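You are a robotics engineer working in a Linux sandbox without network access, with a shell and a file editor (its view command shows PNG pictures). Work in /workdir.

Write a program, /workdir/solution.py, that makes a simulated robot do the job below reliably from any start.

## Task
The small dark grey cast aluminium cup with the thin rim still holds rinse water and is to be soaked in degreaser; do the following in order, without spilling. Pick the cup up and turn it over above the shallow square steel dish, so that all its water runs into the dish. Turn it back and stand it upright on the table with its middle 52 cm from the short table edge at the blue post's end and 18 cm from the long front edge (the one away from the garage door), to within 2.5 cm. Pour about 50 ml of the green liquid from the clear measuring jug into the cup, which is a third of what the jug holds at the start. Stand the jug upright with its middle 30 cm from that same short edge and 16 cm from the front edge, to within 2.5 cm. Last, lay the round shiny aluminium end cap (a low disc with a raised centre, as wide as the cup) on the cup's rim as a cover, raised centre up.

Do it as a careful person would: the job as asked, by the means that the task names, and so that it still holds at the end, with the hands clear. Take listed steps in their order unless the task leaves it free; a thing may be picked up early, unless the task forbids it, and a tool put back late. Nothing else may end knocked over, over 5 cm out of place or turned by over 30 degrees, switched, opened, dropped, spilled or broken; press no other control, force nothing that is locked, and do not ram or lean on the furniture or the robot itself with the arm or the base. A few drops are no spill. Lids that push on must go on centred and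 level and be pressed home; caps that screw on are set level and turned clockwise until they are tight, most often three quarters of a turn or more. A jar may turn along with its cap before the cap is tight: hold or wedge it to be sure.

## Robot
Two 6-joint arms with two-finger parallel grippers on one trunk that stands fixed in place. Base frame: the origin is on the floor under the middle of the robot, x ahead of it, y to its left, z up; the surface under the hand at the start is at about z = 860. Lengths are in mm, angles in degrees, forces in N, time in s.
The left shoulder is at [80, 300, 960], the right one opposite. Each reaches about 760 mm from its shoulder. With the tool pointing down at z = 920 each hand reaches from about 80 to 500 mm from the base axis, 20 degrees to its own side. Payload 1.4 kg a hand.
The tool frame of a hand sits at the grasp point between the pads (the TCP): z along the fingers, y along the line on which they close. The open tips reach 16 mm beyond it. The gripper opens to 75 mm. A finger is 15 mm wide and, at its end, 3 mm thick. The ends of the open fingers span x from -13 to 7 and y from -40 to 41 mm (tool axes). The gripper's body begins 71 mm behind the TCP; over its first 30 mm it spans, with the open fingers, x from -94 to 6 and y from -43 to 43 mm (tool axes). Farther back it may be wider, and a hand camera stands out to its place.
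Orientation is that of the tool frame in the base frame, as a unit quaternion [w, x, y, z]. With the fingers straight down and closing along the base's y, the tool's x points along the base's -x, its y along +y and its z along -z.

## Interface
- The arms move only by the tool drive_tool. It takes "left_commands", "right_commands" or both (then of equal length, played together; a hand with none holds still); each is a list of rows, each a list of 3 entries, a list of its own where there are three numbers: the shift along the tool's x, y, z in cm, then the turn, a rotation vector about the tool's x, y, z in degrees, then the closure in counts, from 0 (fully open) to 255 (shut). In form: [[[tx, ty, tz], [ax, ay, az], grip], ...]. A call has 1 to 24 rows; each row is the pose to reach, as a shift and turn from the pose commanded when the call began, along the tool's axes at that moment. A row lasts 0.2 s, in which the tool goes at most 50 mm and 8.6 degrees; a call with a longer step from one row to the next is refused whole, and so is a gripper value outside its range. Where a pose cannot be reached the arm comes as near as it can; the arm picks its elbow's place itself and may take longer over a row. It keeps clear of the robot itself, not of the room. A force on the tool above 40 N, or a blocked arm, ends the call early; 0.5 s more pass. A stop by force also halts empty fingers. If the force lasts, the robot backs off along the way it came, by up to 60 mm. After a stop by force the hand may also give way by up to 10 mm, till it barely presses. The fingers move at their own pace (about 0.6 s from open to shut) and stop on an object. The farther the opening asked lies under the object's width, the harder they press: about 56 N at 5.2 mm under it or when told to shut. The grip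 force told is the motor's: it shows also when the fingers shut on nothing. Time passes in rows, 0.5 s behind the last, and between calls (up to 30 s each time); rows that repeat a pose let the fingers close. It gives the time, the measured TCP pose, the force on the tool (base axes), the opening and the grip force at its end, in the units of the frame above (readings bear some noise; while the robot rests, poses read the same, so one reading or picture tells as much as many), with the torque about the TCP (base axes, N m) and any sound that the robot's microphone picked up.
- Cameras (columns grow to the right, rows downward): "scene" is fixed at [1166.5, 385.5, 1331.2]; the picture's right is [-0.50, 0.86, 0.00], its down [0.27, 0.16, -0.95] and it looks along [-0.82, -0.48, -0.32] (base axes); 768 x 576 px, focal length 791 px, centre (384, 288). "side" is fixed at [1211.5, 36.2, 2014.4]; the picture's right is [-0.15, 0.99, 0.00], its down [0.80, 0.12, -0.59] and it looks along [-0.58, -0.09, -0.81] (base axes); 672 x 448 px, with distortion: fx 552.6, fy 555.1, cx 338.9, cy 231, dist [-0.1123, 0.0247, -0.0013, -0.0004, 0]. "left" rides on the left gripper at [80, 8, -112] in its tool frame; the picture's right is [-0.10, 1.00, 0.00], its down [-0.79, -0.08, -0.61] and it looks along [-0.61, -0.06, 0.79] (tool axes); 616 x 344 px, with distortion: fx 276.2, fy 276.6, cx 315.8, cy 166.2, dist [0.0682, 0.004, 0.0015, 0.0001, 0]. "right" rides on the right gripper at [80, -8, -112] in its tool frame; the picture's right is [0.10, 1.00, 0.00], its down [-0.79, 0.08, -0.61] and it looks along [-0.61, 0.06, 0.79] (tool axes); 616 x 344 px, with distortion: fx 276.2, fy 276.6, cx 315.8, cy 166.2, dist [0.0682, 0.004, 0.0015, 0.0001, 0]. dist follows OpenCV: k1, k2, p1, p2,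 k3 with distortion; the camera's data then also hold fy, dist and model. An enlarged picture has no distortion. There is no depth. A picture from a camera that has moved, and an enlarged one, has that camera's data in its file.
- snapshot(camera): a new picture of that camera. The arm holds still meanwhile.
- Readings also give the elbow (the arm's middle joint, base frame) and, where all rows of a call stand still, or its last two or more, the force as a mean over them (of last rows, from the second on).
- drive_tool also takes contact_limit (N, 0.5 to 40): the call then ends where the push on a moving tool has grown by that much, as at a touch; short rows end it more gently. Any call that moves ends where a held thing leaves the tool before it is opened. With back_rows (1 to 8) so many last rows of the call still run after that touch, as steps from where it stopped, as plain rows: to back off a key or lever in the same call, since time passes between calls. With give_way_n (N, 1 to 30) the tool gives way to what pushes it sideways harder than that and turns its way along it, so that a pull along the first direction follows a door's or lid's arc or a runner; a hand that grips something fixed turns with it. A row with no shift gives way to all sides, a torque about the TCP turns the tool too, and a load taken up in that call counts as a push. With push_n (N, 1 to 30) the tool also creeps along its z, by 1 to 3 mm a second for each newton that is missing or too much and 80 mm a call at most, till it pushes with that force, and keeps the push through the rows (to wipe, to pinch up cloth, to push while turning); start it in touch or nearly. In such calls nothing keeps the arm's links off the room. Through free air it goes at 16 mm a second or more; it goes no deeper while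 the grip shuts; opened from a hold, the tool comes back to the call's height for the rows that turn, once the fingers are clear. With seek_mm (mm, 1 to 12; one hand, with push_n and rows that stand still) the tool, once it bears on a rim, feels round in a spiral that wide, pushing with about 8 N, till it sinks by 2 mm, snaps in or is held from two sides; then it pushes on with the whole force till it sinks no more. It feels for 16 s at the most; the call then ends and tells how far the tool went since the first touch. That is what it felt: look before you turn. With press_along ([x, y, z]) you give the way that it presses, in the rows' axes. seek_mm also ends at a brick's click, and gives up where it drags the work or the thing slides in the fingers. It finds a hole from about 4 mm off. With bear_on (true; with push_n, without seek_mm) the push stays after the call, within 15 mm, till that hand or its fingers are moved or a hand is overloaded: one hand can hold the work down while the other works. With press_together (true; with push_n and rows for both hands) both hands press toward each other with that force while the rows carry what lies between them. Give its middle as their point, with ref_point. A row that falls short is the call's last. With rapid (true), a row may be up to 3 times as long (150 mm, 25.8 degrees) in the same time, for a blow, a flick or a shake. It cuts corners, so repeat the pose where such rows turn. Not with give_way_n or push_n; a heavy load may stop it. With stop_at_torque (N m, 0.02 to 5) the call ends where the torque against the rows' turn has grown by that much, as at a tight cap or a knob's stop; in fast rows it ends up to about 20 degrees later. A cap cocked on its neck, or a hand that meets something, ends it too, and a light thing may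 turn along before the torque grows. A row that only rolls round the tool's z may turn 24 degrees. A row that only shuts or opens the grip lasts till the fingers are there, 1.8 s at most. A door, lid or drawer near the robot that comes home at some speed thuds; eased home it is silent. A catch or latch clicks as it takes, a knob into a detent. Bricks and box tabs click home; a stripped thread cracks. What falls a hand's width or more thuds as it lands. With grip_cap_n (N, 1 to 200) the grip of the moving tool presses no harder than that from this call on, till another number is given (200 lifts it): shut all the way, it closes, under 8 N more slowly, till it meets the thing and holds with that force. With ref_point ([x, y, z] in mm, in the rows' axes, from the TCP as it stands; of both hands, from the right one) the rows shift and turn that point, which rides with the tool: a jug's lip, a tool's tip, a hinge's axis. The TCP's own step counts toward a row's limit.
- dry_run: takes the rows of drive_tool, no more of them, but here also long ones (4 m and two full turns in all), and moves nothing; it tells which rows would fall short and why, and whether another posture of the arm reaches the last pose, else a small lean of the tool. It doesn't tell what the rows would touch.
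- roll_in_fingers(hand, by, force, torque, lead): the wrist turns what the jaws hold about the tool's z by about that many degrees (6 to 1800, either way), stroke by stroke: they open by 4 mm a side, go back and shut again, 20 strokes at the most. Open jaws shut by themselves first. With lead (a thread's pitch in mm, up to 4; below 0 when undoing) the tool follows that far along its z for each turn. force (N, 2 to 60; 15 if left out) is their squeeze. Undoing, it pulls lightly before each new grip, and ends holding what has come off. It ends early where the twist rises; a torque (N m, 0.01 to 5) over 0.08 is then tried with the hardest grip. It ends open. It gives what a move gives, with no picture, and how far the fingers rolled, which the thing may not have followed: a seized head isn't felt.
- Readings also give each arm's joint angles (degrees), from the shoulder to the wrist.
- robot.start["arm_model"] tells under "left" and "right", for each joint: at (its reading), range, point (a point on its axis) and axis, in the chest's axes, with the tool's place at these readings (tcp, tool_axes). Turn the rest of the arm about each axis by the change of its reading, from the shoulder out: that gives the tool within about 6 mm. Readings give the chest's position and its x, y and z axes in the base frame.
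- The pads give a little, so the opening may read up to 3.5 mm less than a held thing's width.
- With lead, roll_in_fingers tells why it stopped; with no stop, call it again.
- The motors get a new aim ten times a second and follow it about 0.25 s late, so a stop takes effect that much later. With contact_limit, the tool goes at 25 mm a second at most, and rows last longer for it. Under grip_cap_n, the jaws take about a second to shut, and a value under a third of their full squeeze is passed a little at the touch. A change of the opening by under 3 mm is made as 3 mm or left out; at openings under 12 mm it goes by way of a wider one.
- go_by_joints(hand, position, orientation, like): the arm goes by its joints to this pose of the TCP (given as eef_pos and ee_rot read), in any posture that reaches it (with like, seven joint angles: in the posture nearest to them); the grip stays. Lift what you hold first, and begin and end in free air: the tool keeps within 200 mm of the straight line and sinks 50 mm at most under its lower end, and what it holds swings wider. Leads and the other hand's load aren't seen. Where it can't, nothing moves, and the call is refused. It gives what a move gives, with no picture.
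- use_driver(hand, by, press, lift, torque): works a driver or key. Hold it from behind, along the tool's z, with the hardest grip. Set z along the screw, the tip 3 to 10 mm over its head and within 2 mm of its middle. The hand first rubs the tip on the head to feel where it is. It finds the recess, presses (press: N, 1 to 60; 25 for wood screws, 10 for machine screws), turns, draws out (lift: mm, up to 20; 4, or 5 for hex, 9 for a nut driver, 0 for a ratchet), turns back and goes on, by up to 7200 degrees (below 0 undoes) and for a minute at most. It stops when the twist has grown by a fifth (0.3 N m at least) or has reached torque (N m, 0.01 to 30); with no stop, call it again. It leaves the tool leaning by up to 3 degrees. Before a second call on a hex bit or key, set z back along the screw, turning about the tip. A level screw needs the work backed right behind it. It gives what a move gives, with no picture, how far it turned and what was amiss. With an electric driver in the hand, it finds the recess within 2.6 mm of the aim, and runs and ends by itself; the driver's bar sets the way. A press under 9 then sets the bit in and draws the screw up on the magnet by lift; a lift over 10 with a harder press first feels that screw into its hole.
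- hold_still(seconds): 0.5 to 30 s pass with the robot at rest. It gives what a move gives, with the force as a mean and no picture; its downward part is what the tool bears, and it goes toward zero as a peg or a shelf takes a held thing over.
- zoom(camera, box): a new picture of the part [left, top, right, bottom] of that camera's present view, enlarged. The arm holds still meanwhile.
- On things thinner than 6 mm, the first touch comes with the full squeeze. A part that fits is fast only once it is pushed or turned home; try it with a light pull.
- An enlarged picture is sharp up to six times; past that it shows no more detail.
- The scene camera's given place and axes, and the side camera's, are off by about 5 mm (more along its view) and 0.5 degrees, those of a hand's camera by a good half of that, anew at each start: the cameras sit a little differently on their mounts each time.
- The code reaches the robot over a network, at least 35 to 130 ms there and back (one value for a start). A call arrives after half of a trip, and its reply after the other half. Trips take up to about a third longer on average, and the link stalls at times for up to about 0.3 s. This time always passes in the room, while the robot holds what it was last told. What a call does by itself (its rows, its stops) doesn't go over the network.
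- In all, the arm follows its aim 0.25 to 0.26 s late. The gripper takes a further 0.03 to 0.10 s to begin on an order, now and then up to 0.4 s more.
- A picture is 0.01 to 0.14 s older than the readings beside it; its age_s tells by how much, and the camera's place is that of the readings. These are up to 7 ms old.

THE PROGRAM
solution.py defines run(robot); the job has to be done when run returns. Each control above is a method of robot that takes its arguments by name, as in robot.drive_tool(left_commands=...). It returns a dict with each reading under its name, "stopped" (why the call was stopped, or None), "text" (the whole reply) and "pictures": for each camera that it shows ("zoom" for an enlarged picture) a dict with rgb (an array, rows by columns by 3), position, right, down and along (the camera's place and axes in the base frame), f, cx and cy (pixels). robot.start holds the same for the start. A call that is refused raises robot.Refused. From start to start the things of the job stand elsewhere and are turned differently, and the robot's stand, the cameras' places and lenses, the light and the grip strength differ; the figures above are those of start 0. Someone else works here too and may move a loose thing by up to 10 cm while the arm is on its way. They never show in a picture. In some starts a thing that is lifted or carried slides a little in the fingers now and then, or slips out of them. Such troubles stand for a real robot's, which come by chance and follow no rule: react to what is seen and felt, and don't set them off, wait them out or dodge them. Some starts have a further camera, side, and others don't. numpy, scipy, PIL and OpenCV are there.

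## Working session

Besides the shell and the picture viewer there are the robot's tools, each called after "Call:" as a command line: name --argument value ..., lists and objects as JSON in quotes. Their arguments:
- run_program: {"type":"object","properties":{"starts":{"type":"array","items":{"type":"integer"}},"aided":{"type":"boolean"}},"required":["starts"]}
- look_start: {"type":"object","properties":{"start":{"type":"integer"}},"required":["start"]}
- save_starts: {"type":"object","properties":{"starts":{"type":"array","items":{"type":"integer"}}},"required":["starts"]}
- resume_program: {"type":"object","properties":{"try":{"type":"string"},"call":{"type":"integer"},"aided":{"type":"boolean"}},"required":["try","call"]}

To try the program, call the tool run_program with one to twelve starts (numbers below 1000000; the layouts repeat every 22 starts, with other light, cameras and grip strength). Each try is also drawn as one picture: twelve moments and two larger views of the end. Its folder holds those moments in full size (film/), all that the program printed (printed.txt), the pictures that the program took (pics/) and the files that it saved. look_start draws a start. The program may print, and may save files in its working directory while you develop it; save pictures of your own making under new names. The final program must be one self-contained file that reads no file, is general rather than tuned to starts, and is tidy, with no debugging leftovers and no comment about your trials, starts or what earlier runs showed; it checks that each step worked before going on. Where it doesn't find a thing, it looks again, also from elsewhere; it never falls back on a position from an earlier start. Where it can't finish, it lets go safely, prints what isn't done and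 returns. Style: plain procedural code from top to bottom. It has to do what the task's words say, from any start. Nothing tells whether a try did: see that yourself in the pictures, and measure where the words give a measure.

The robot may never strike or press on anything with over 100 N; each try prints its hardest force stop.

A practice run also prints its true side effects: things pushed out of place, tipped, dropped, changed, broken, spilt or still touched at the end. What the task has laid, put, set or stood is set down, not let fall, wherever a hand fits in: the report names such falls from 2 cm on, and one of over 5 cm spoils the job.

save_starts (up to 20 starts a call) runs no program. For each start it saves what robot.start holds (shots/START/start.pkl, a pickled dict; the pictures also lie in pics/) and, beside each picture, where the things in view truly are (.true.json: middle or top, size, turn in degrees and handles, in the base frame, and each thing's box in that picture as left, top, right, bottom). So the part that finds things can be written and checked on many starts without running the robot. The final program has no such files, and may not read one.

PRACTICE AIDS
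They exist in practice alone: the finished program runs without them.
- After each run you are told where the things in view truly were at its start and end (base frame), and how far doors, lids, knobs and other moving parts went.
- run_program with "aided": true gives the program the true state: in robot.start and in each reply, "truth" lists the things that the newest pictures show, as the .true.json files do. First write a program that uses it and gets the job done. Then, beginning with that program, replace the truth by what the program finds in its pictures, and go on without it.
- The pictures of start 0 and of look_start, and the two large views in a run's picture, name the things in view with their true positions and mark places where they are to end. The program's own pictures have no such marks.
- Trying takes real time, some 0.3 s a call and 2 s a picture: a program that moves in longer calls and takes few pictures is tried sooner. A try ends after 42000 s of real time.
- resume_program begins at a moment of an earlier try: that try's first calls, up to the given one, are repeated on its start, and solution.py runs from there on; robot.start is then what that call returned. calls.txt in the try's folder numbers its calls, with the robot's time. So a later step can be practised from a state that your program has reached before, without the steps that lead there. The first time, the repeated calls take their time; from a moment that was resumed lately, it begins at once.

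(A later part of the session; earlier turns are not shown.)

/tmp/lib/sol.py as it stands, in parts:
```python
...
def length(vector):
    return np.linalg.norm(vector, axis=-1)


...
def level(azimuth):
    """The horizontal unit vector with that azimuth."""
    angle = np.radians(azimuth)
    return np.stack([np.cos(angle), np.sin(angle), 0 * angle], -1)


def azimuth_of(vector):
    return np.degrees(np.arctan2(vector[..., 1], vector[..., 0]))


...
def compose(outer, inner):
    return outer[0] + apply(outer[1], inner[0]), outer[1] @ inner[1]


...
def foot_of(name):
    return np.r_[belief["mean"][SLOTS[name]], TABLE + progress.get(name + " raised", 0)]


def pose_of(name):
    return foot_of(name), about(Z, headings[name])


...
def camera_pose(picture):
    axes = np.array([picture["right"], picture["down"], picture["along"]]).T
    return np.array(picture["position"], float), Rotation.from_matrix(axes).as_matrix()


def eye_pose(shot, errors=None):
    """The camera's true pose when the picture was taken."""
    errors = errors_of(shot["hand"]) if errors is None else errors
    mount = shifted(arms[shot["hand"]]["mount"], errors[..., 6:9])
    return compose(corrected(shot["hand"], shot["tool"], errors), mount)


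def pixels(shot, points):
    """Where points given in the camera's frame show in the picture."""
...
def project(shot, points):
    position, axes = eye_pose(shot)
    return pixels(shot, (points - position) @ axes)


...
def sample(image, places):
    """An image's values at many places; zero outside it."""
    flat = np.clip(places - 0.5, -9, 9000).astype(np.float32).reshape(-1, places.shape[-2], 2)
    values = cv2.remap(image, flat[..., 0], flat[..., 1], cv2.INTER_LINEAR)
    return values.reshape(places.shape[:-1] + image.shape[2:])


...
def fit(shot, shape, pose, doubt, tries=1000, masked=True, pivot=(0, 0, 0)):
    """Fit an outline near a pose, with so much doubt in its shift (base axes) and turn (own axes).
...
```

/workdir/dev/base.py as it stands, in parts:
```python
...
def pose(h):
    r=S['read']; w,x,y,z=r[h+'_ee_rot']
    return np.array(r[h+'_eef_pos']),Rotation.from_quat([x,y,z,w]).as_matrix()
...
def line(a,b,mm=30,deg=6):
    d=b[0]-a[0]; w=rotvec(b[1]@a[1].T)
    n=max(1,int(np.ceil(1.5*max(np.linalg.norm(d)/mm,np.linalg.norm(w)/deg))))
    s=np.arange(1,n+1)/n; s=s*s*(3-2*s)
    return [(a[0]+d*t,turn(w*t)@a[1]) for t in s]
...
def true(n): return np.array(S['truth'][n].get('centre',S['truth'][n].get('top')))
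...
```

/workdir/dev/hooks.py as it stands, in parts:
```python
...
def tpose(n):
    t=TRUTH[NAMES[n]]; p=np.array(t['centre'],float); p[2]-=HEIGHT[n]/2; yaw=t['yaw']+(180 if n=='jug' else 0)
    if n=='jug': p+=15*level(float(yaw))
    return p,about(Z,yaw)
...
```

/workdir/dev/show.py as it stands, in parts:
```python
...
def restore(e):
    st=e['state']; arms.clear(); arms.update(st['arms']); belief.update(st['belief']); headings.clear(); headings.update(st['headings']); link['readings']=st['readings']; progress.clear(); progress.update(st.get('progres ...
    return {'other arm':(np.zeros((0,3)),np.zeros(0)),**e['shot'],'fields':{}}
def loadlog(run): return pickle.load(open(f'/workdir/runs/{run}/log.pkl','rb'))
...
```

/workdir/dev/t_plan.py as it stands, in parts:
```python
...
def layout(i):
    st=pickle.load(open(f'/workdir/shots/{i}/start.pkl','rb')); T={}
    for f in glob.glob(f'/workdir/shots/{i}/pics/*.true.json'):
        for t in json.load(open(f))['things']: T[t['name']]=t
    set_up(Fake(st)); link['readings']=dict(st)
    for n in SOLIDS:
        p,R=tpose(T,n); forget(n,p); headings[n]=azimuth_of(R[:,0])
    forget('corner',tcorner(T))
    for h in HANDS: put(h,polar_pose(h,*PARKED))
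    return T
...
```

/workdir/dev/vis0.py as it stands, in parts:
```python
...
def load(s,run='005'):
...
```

View /tmp/a.png

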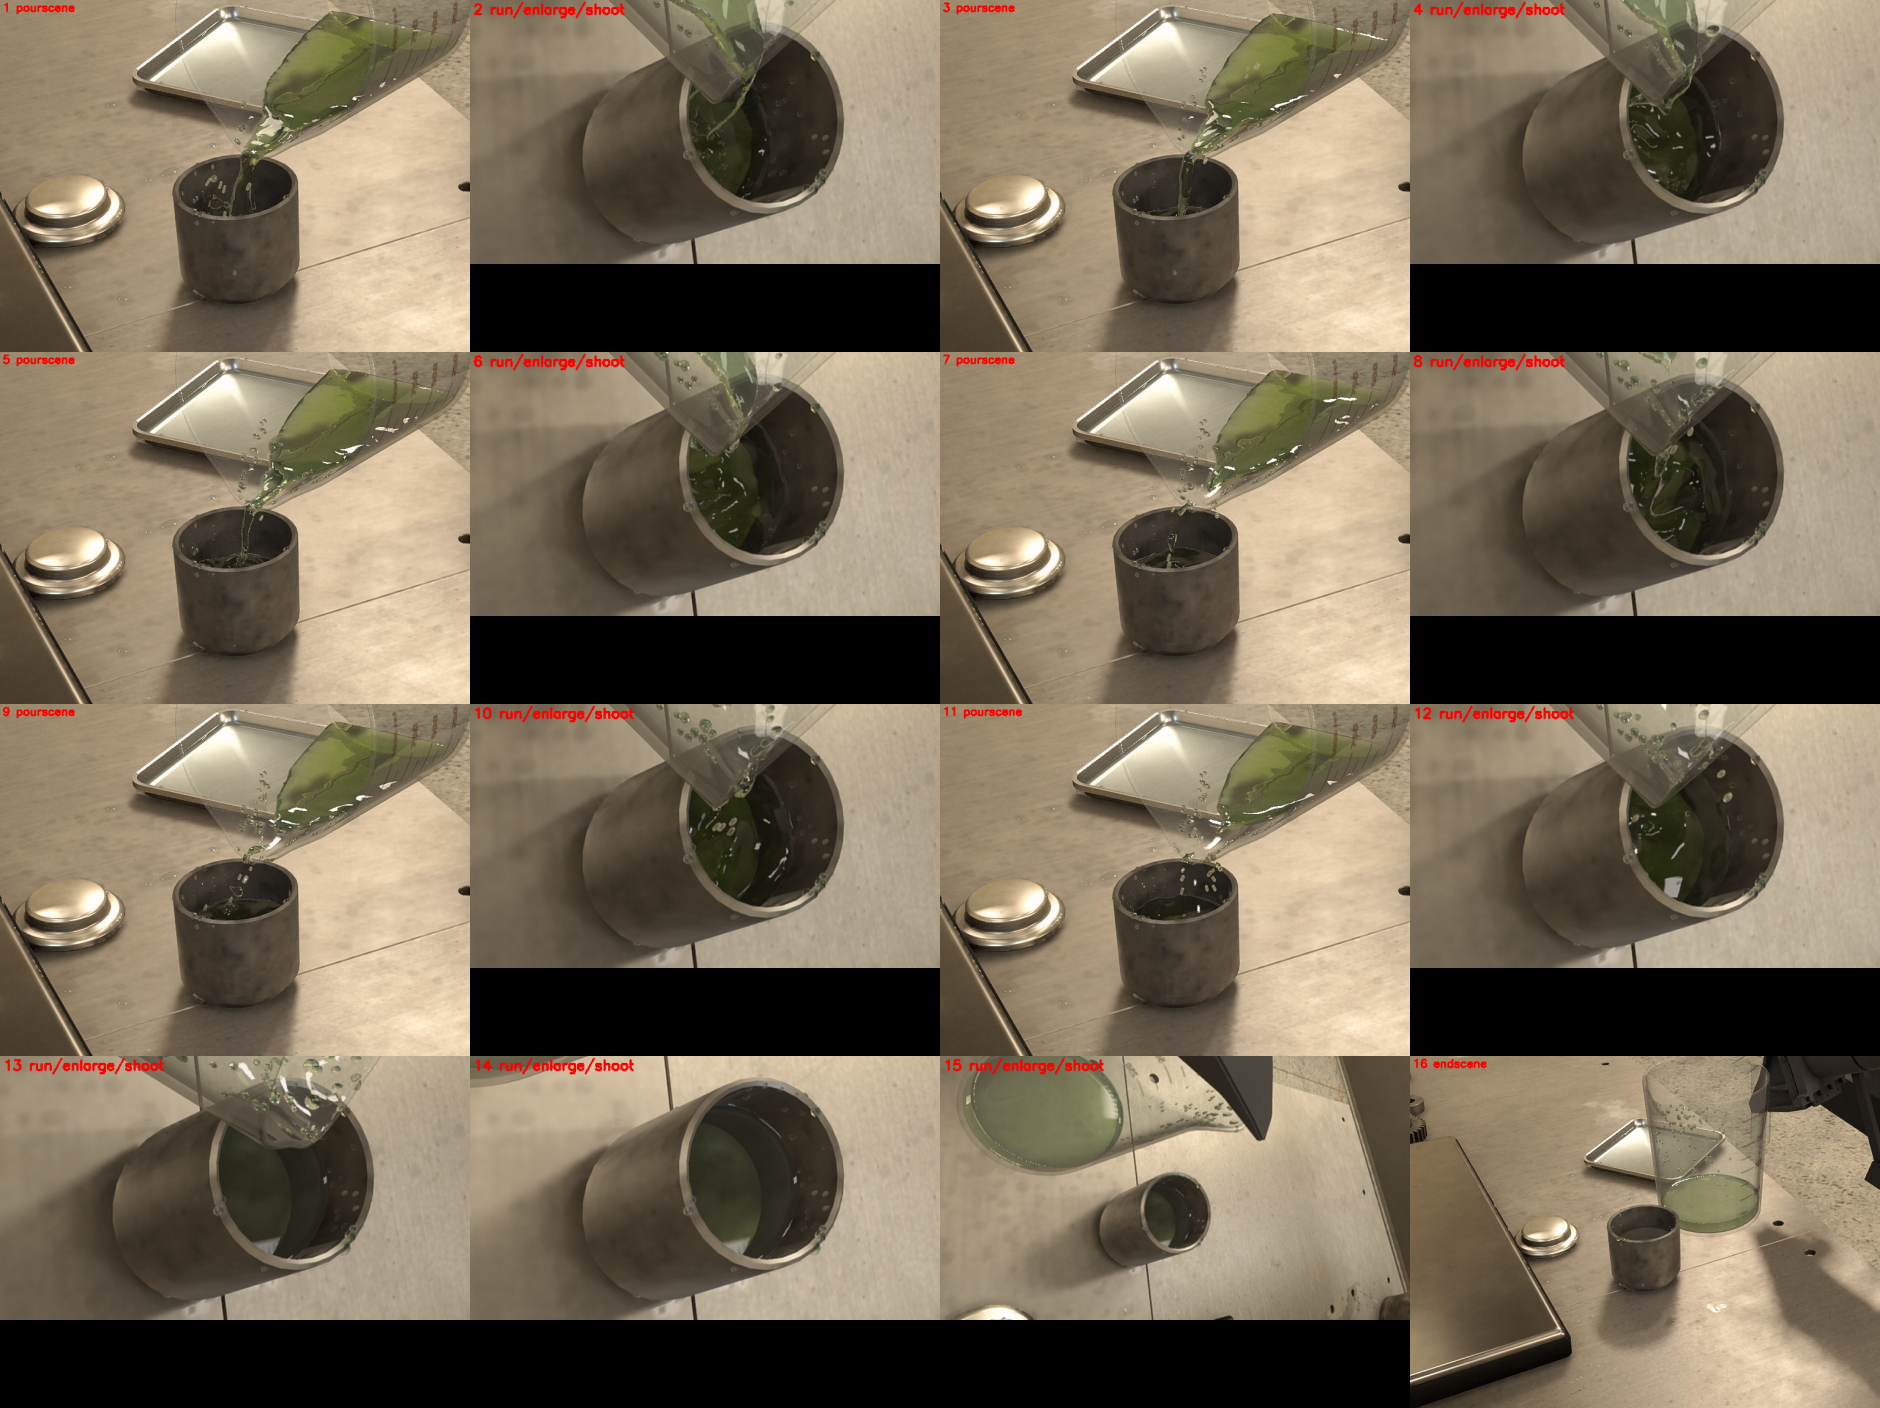

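```bash
cd /workdir/dev && cat > t_lev.py <<'EOF'
from show import *
import matplotlib; matplotlib.use('Agg'); import matplotlib.pyplot as plt
items=[a.split(':') for a in sys.argv[1:]]
fig,ax=plt.subplots(3,len(items),figsize=(2.6*len(items),9),squeeze=False)
for n,(run,i) in enumerate(items):
    k=restore(loadlog(run)['log'][int(i)]); pose,q,seen=fit(k,cup_outline,pose_of('cup'),[2,2,2,0,0,0])
    far=azimuth_of(pose[0]-eye_pose(k)[0]); zs=np.arange(4,54,0.5); A=far+np.arange(-60,61,1.0)
    W=sample(cv2.GaussianBlur(k['rgb'].astype(np.float32),(0,0),1),project(k,pose[0]+28*level(A)+zs[:,None,None]*Z))
    ax[0,n].imshow(np.clip(W/W[60:].mean()*0.35,0,1)[::-1],extent=[-60,60,4,54],aspect='auto'); ax[0,n].set_title(f'{run[:3]}:{i} q{q:.2f}')
    Lg=np.log(W+8); m=np.median(Lg[:,20:-20],axis=1)
    ax[1,n].plot(m[:,1]-m[:,0],zs,'g',m[:,2]-m[:,0],zs,'b'); ax[1,n].grid(); ax[2,n].plot(m[:,1],zs); ax[2,n].grid()
plt.tight_layout(); plt.savefig('/tmp/a.png',dpi=75)
EOF
python -c "import matplotlib" && python t_lev.py 013_start7:66 013_start7:71 013_start7:73 013_start7:75 013_start7:80 014_start7:13 014_start7:14 012_start3:92 012_start3:95
```

```text
Traceback (most recent call last):
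  File "<string>", line 1, in <module>
    import matplotlib
ModuleNotFoundError: No module named 'matplotlib'
```

View /tmp/a.png

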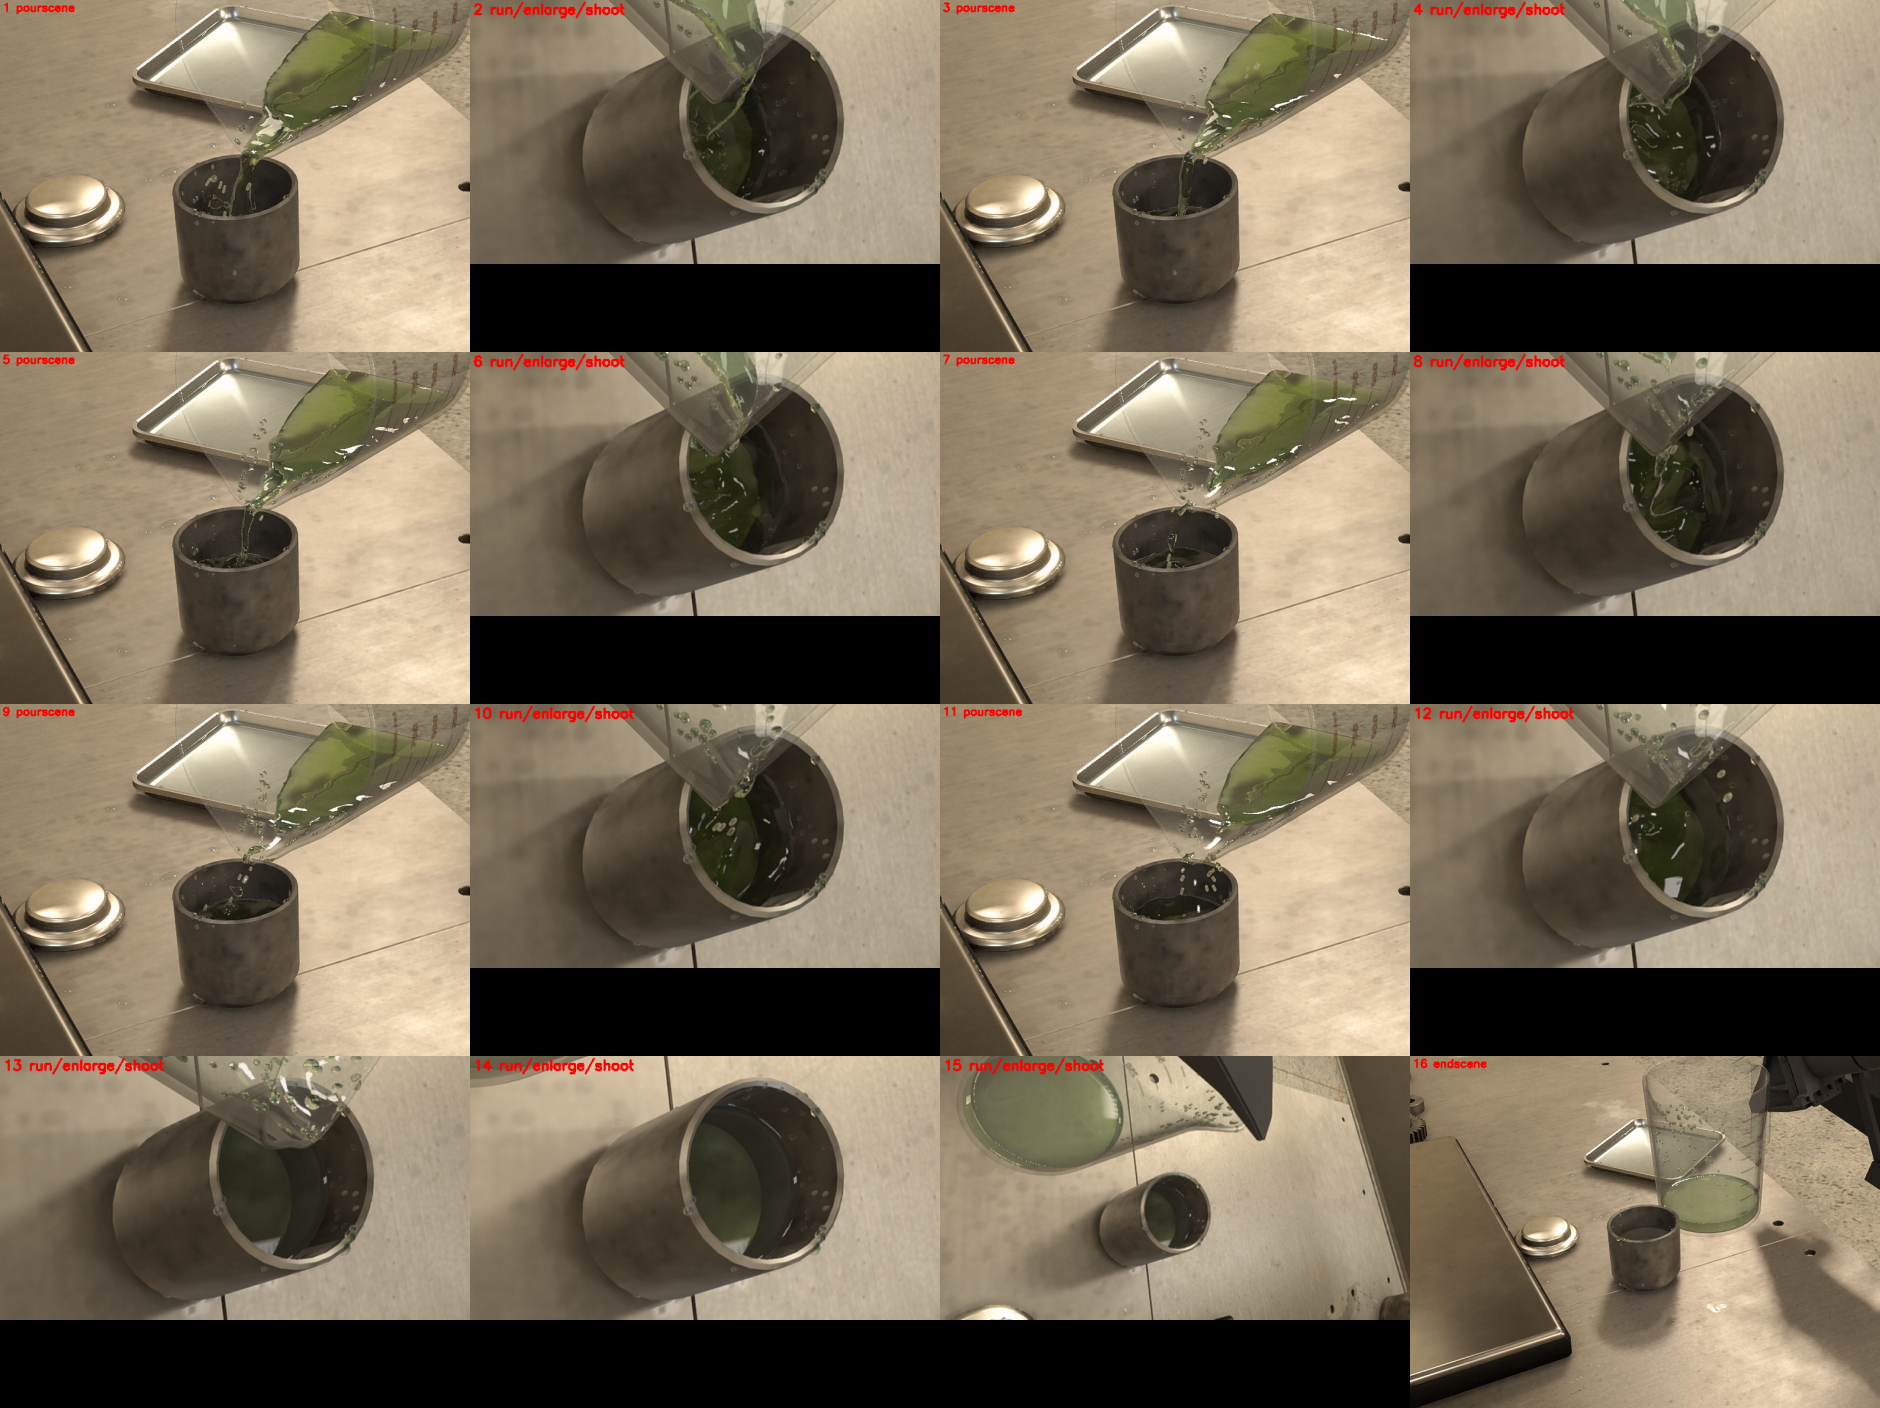

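```bash
cd /workdir/dev && cat > t_lev.py <<'EOF'
from show import *
ims=[]; cache={}
for a in sys.argv[1:]:
    run,i=a.split(':'); L=cache.setdefault(run,None) or loadlog(run)['log']; cache[run]=L
    k=restore(L[int(i)]); pose,q,seen=fit(k,cup_outline,pose_of('cup'),[2,2,2,0,0,0])
    far=azimuth_of(pose[0]-eye_pose(k)[0]); zs=np.arange(4,54,0.5); A=far+np.arange(-60,61,1.0)
    W=sample(cv2.GaussianBlur(k['rgb'].astype(np.float32),(0,0),1),project(k,pose[0]+28*level(A)+zs[:,None,None]*Z))
    im=cv2.resize((255*np.clip(W/W[60:].mean()*0.35,0,1)[::-1]).astype(np.uint8),(242,300),interpolation=cv2.INTER_NEAREST)
    m=np.median(np.log(W+8)[:,20:-20],axis=1); pl=np.full((300,130,3),255,np.uint8)
    for z in range(10,51,10): cv2.line(pl,(0,int((54-z)*6)),(130,int((54-z)*6)),(200,200,200),1); cv2.putText(pl,str(z),(0,int((54-z)*6)),0,0.4,(0,0,0))
    for v,c in ((m[:,1]-m[:,0],(0,160,0)),(m[:,2]-m[:,0],(0,0,255)),(m[:,1]/2,(0,0,0))):
        cv2.polylines(pl,[np.c_[50+250*(v-v[80:92].mean()),(54-zs)*6].astype(np.int32)],False,c,1)
    im=np.hstack([im,pl]); t=f'{run[:3]}.{run[9:]}:{i} q{q:.2f}'
    if hasattr(sol,'liquid_level'): t+=f' z{liquid_level(k,pose[0]):.1f}'
    cv2.putText(im,t,(2,14),0,0.5,(255,255,0),1); ims.append(im)
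while len(ims)%5: ims.append(ims[0]*0)
cv2.imwrite('/tmp/a.png',np.vstack([np.hstack(ims[i:i+5]) for i in range(0,len(ims),5)])[...,::-1])
EOF
python t_lev.py 013_start7:66 013_start7:71 013_start7:73 013_start7:75 013_start7:80 014_start7:13 014_start7:14 012_start3:92 012_start3:95 014_start7:12
```

```text
(no output)
```

View /tmp/a.png

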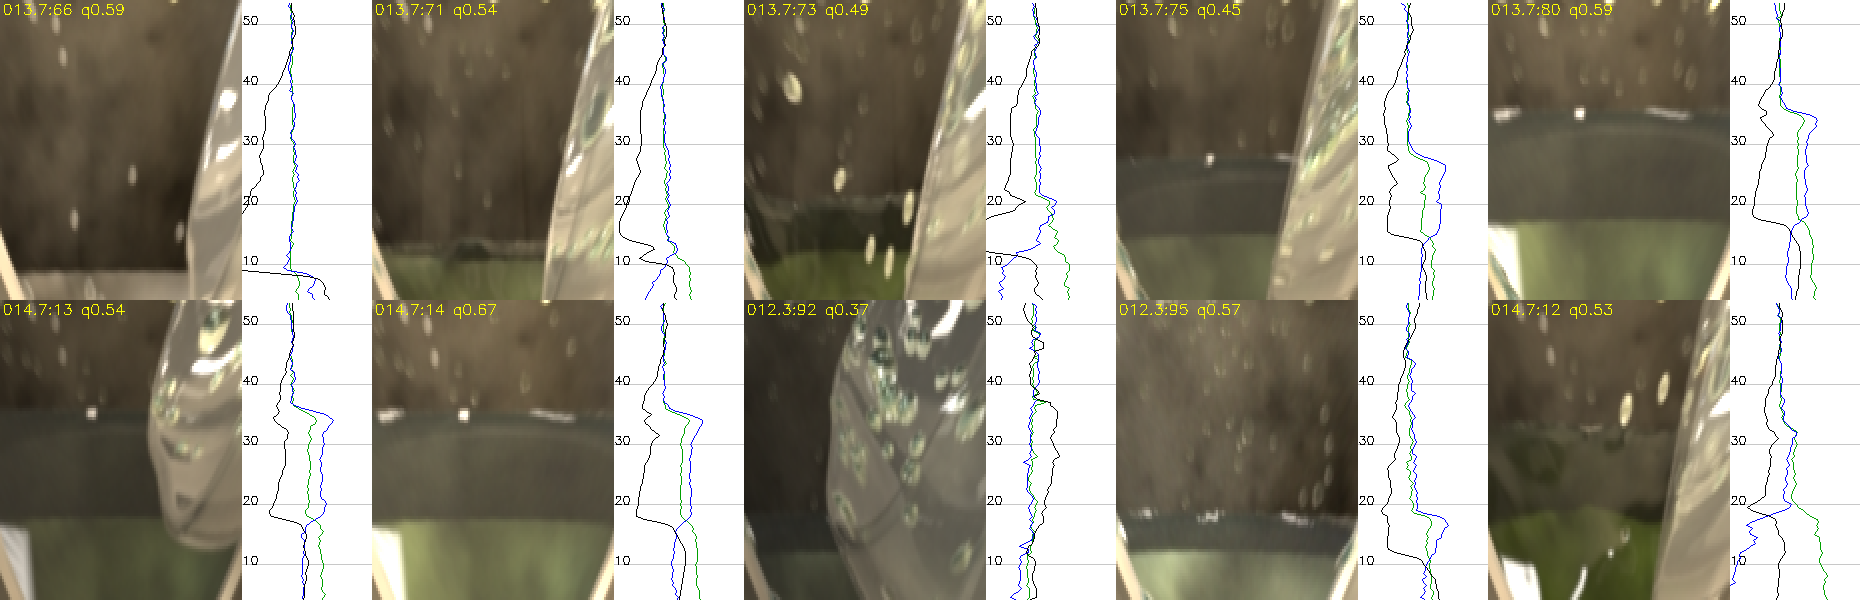

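```bash
cd /workdir/dev && cat > t_jl.py <<'EOF'
from show import *
ims=[]; cache={}
for a in sys.argv[1:]:
    run,i=a.split(':'); L=cache.setdefault(run,None) or loadlog(run)['log']; cache[run]=L
    e=L[int(i)]; k=restore(e); f=e['fits'][-1]; pose=compose(eye_pose(k),f[1])
    near=azimuth_of(eye_pose(k)[0]-pose[0]); zs=np.arange(-5,45,0.125); A=near+np.arange(-180,181,1.0)
    W=sample(k['rgb'].astype(np.float32),project(k,pose[0]+0.987*((48.3+0.0685*zs[:,None,None])*level(A)+zs[:,None,None]*Z)))
    im=cv2.resize(np.clip(W,0,255).astype(np.uint8)[::-1],(900,400))
    for z in range(0,41,5): cv2.line(im,(0,(45-z)*8),(20,(45-z)*8),(255,0,0),1); cv2.line(im,(440,(45-z)*8),(460,(45-z)*8),(255,0,0),1); cv2.putText(im,str(z),(22,(45-z)*8+4),0,0.45,(255,0,0))
    cv2.putText(im,a,(100,14),0,0.5,(255,0,0),1); ims.append(im)
while len(ims)%2: ims.append(ims[0]*0)
cv2.imwrite('/tmp/a.png',np.vstack([np.hstack(ims[i:i+2]) for i in range(0,len(ims),2)])[...,::-1])
EOF
python t_jl.py 013_start7:47 013_start7:88 013_start7:49 013_start7:86 013_start1:11 013_start0:9
```

```text
(no output)
```

View /tmp/a.png

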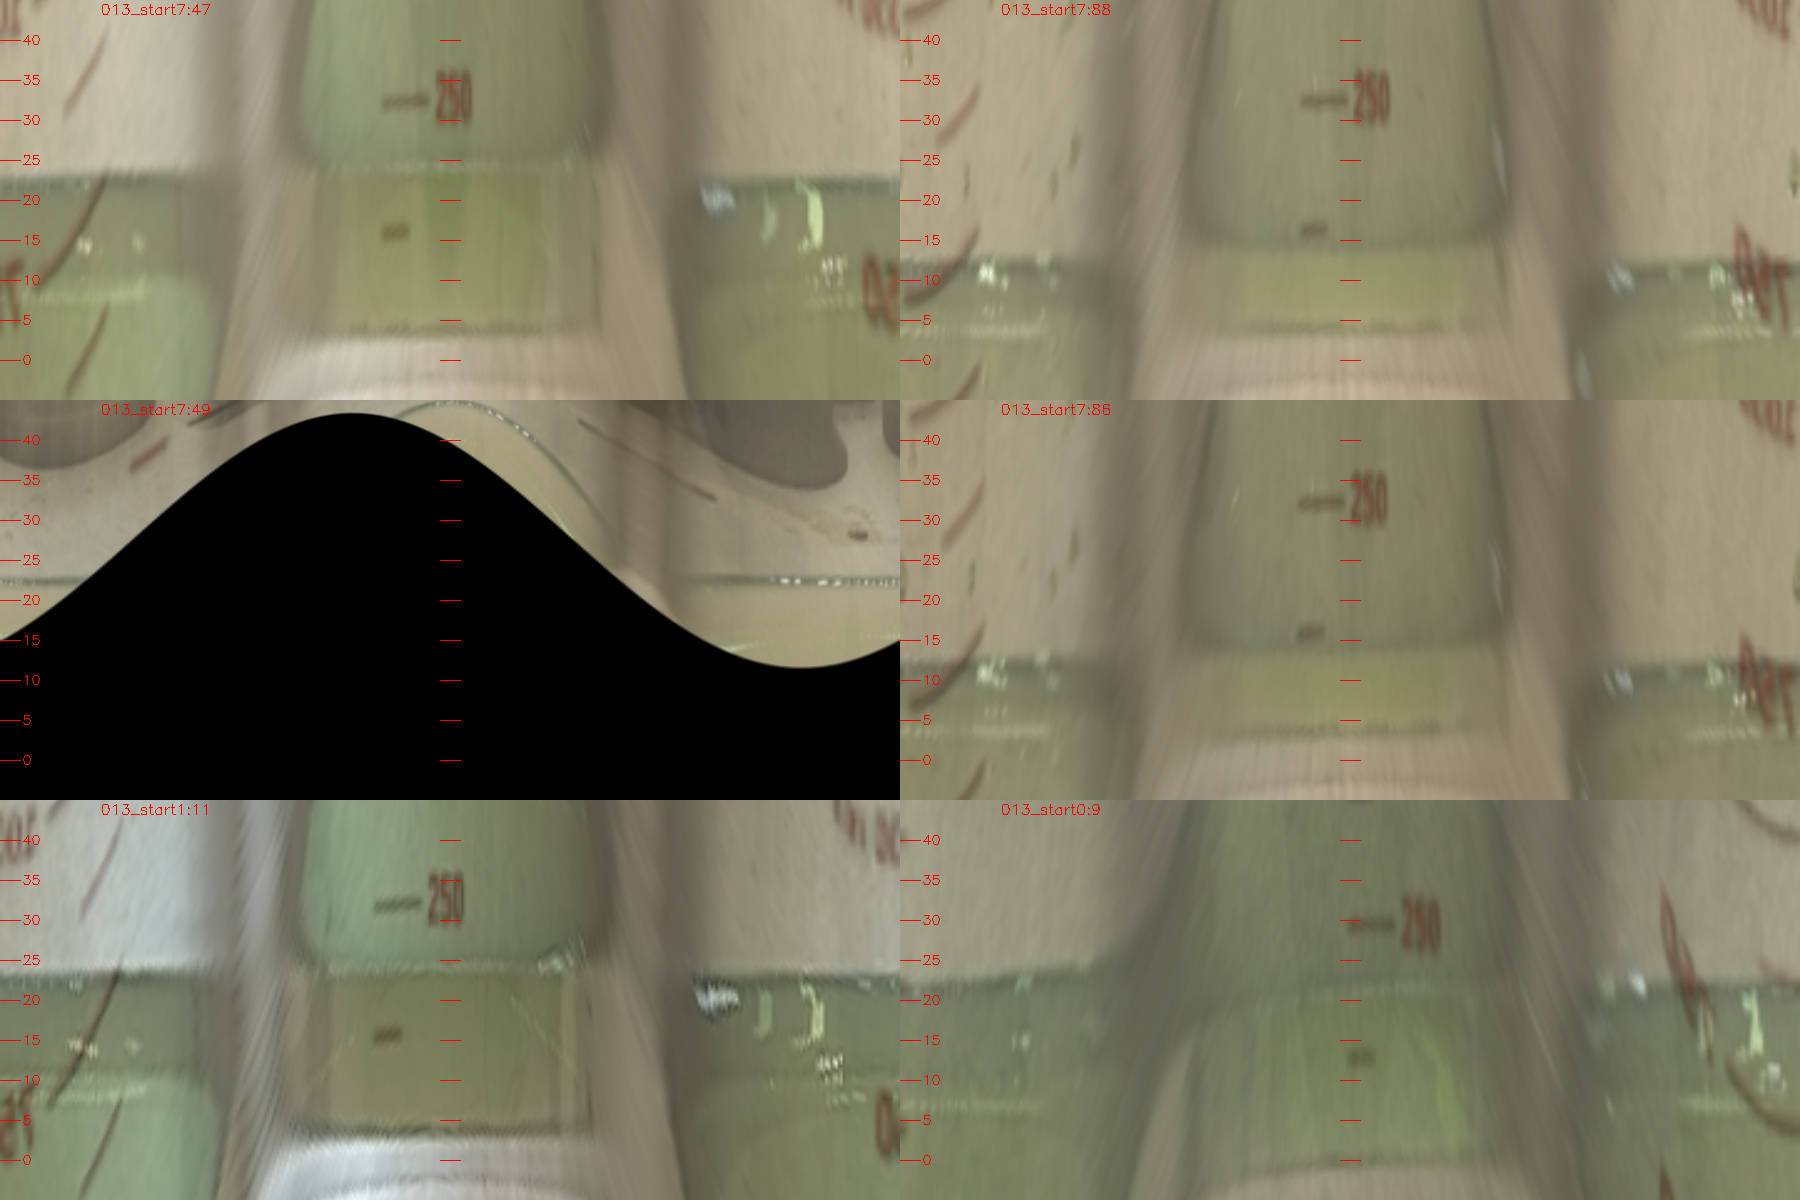

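```bash
cd /workdir/dev && python - <<'EOF'
from show import *
ims=[]
for run,i in (('013_start7',39),('013_start7',45),('013_start7',53),('012_start3',56),('012_start3',67),('013_start7',65)):
    k=restore(loadlog(run)['log'][i]); im=(255*np.clip(k['rgb']/150.,0,1)**0.8).astype(np.uint8)
    c=project(k,foot_of('cup')+35*Z).astype(int); s=int(50*k['f']/length(eye_pose(k)[0]-foot_of('cup')))
    im=np.pad(im,((400,400),(400,400),(0,0)))[c[1]+400-s:c[1]+400+s,c[0]+400-s:c[0]+400+s]; ims.append(cv2.resize(im[::-1,::-1],(600,600),interpolation=cv2.INTER_CUBIC))
cv2.imwrite('/tmp/a.png',np.vstack([np.hstack(ims[:3]),np.hstack(ims[3:])])[...,::-1])
EOF
```

```text
(no output)
```

View /tmp/a.png

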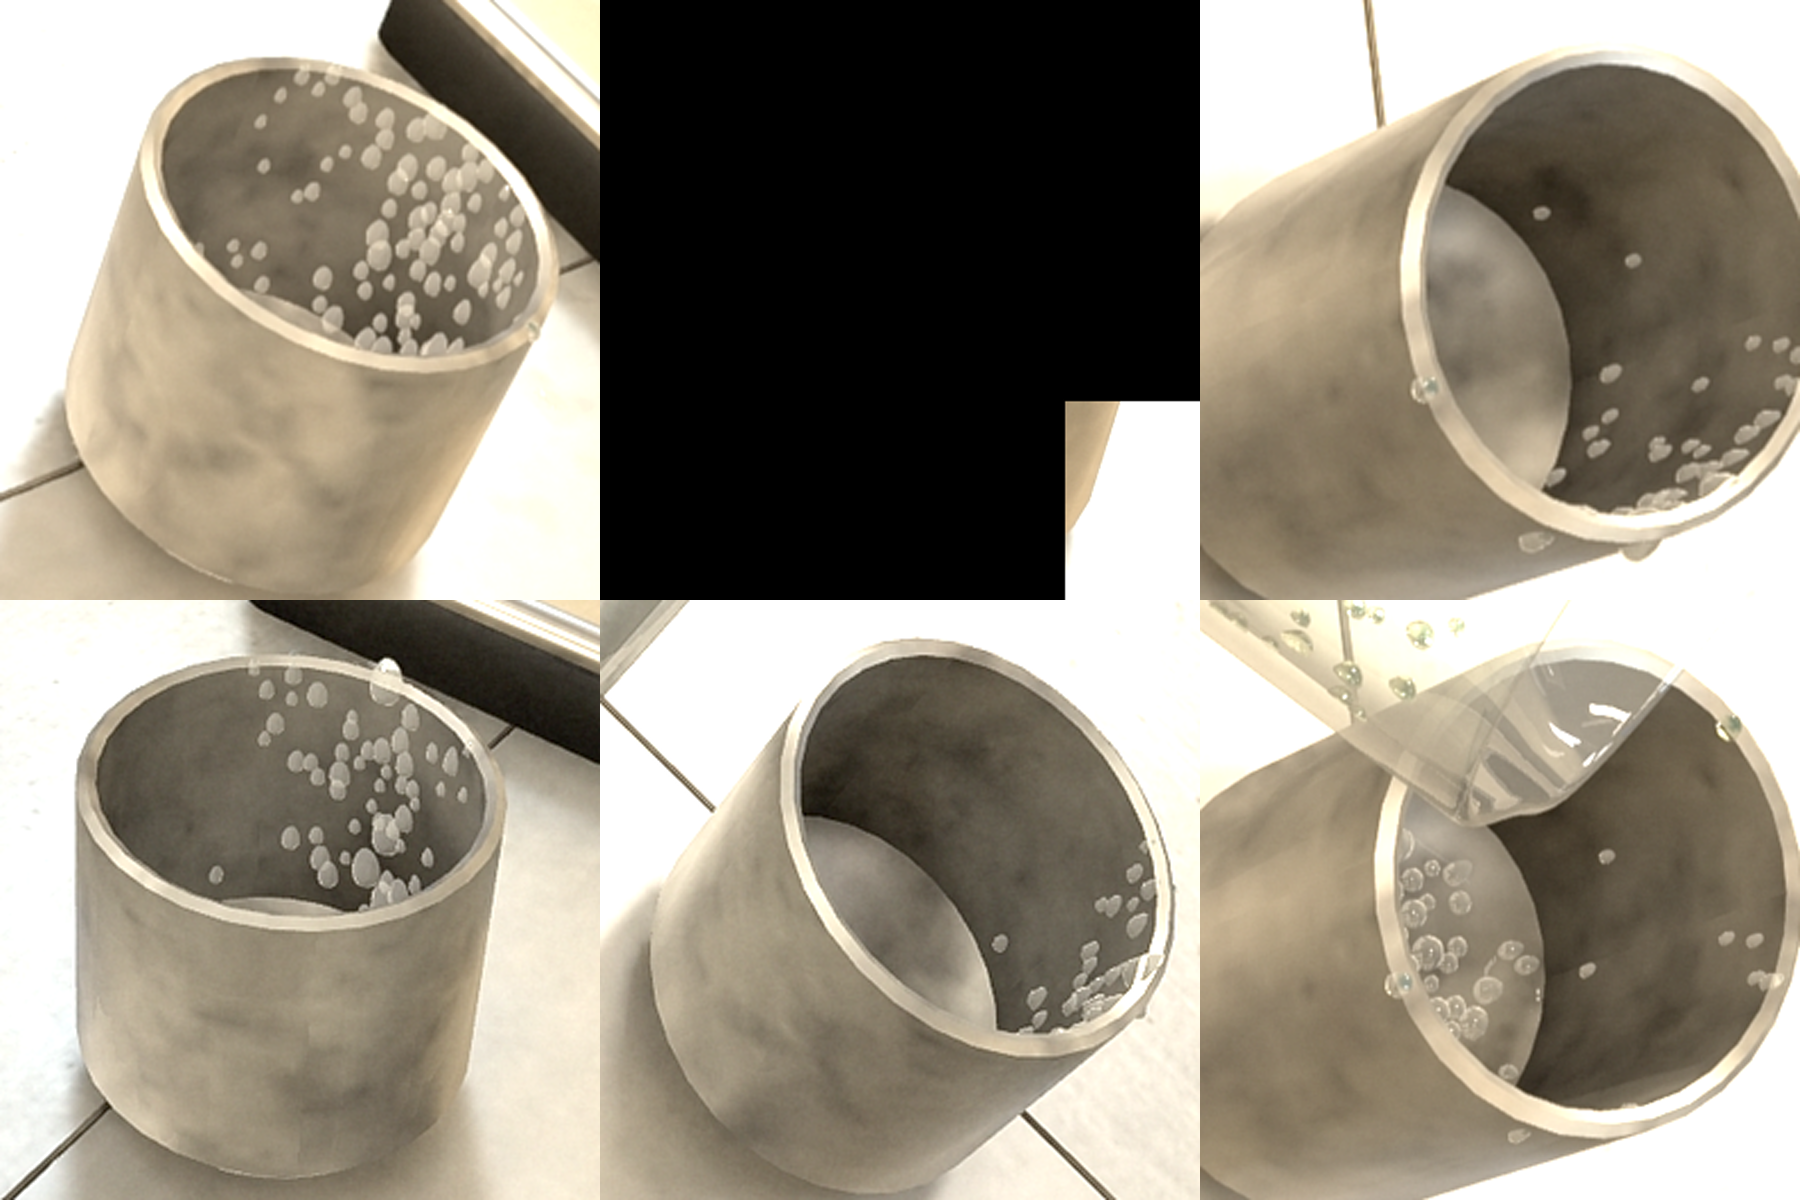

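```bash
cd /workdir/dev && python - <<'EOF'
from t_plan import *
ims=[]
for i in range(40):
    st=pickle.load(open(f'/workdir/shots/{i}/start.pkl','rb')); c=st['pictures']['scene']
    T={t['name']:t for f in glob.glob(f'/workdir/shots/{i}/pics/*.true.json') for t in json.load(open(f))['things']}
    p=tpose(T,'jug')[0]; P,R=camera_pose(c); v=(p+15*Z-P)@R; uv=pixels(c,v); s=c['f']/v[2]/3
    M=np.array([[s,0,uv[0]-s*180],[0,s,uv[1]-s*100]]); im=cv2.warpAffine(c['rgb'],M,(360,220),flags=cv2.INTER_CUBIC|cv2.WARP_INVERSE_MAP)
    if im.mean()>60 and im[-10:].mean()>5: cv2.putText(im,str(i),(2,16),0,0.6,(255,0,0),2); ims.append(im)
print(len(ims)); ims=ims[:20]
while len(ims)%5: ims.append(ims[0]*0)
cv2.imwrite('/tmp/a.png',np.vstack([np.hstack(ims[i:i+5]) for i in range(0,len(ims),5)])[...,::-1])
EOF
for r in 013_start6 013_start12 013_start16 012_start0 012_start3 012_start6; do grep "jug at" ../runs/$r/dev.txt | awk -v r=$r '$(NF-2)>0.35{print r":"$4; exit}'; done
```

```text
26
013_start6:11
013_start12:11
013_start16:9
012_start0:9
012_start3:9
012_start6:11
```

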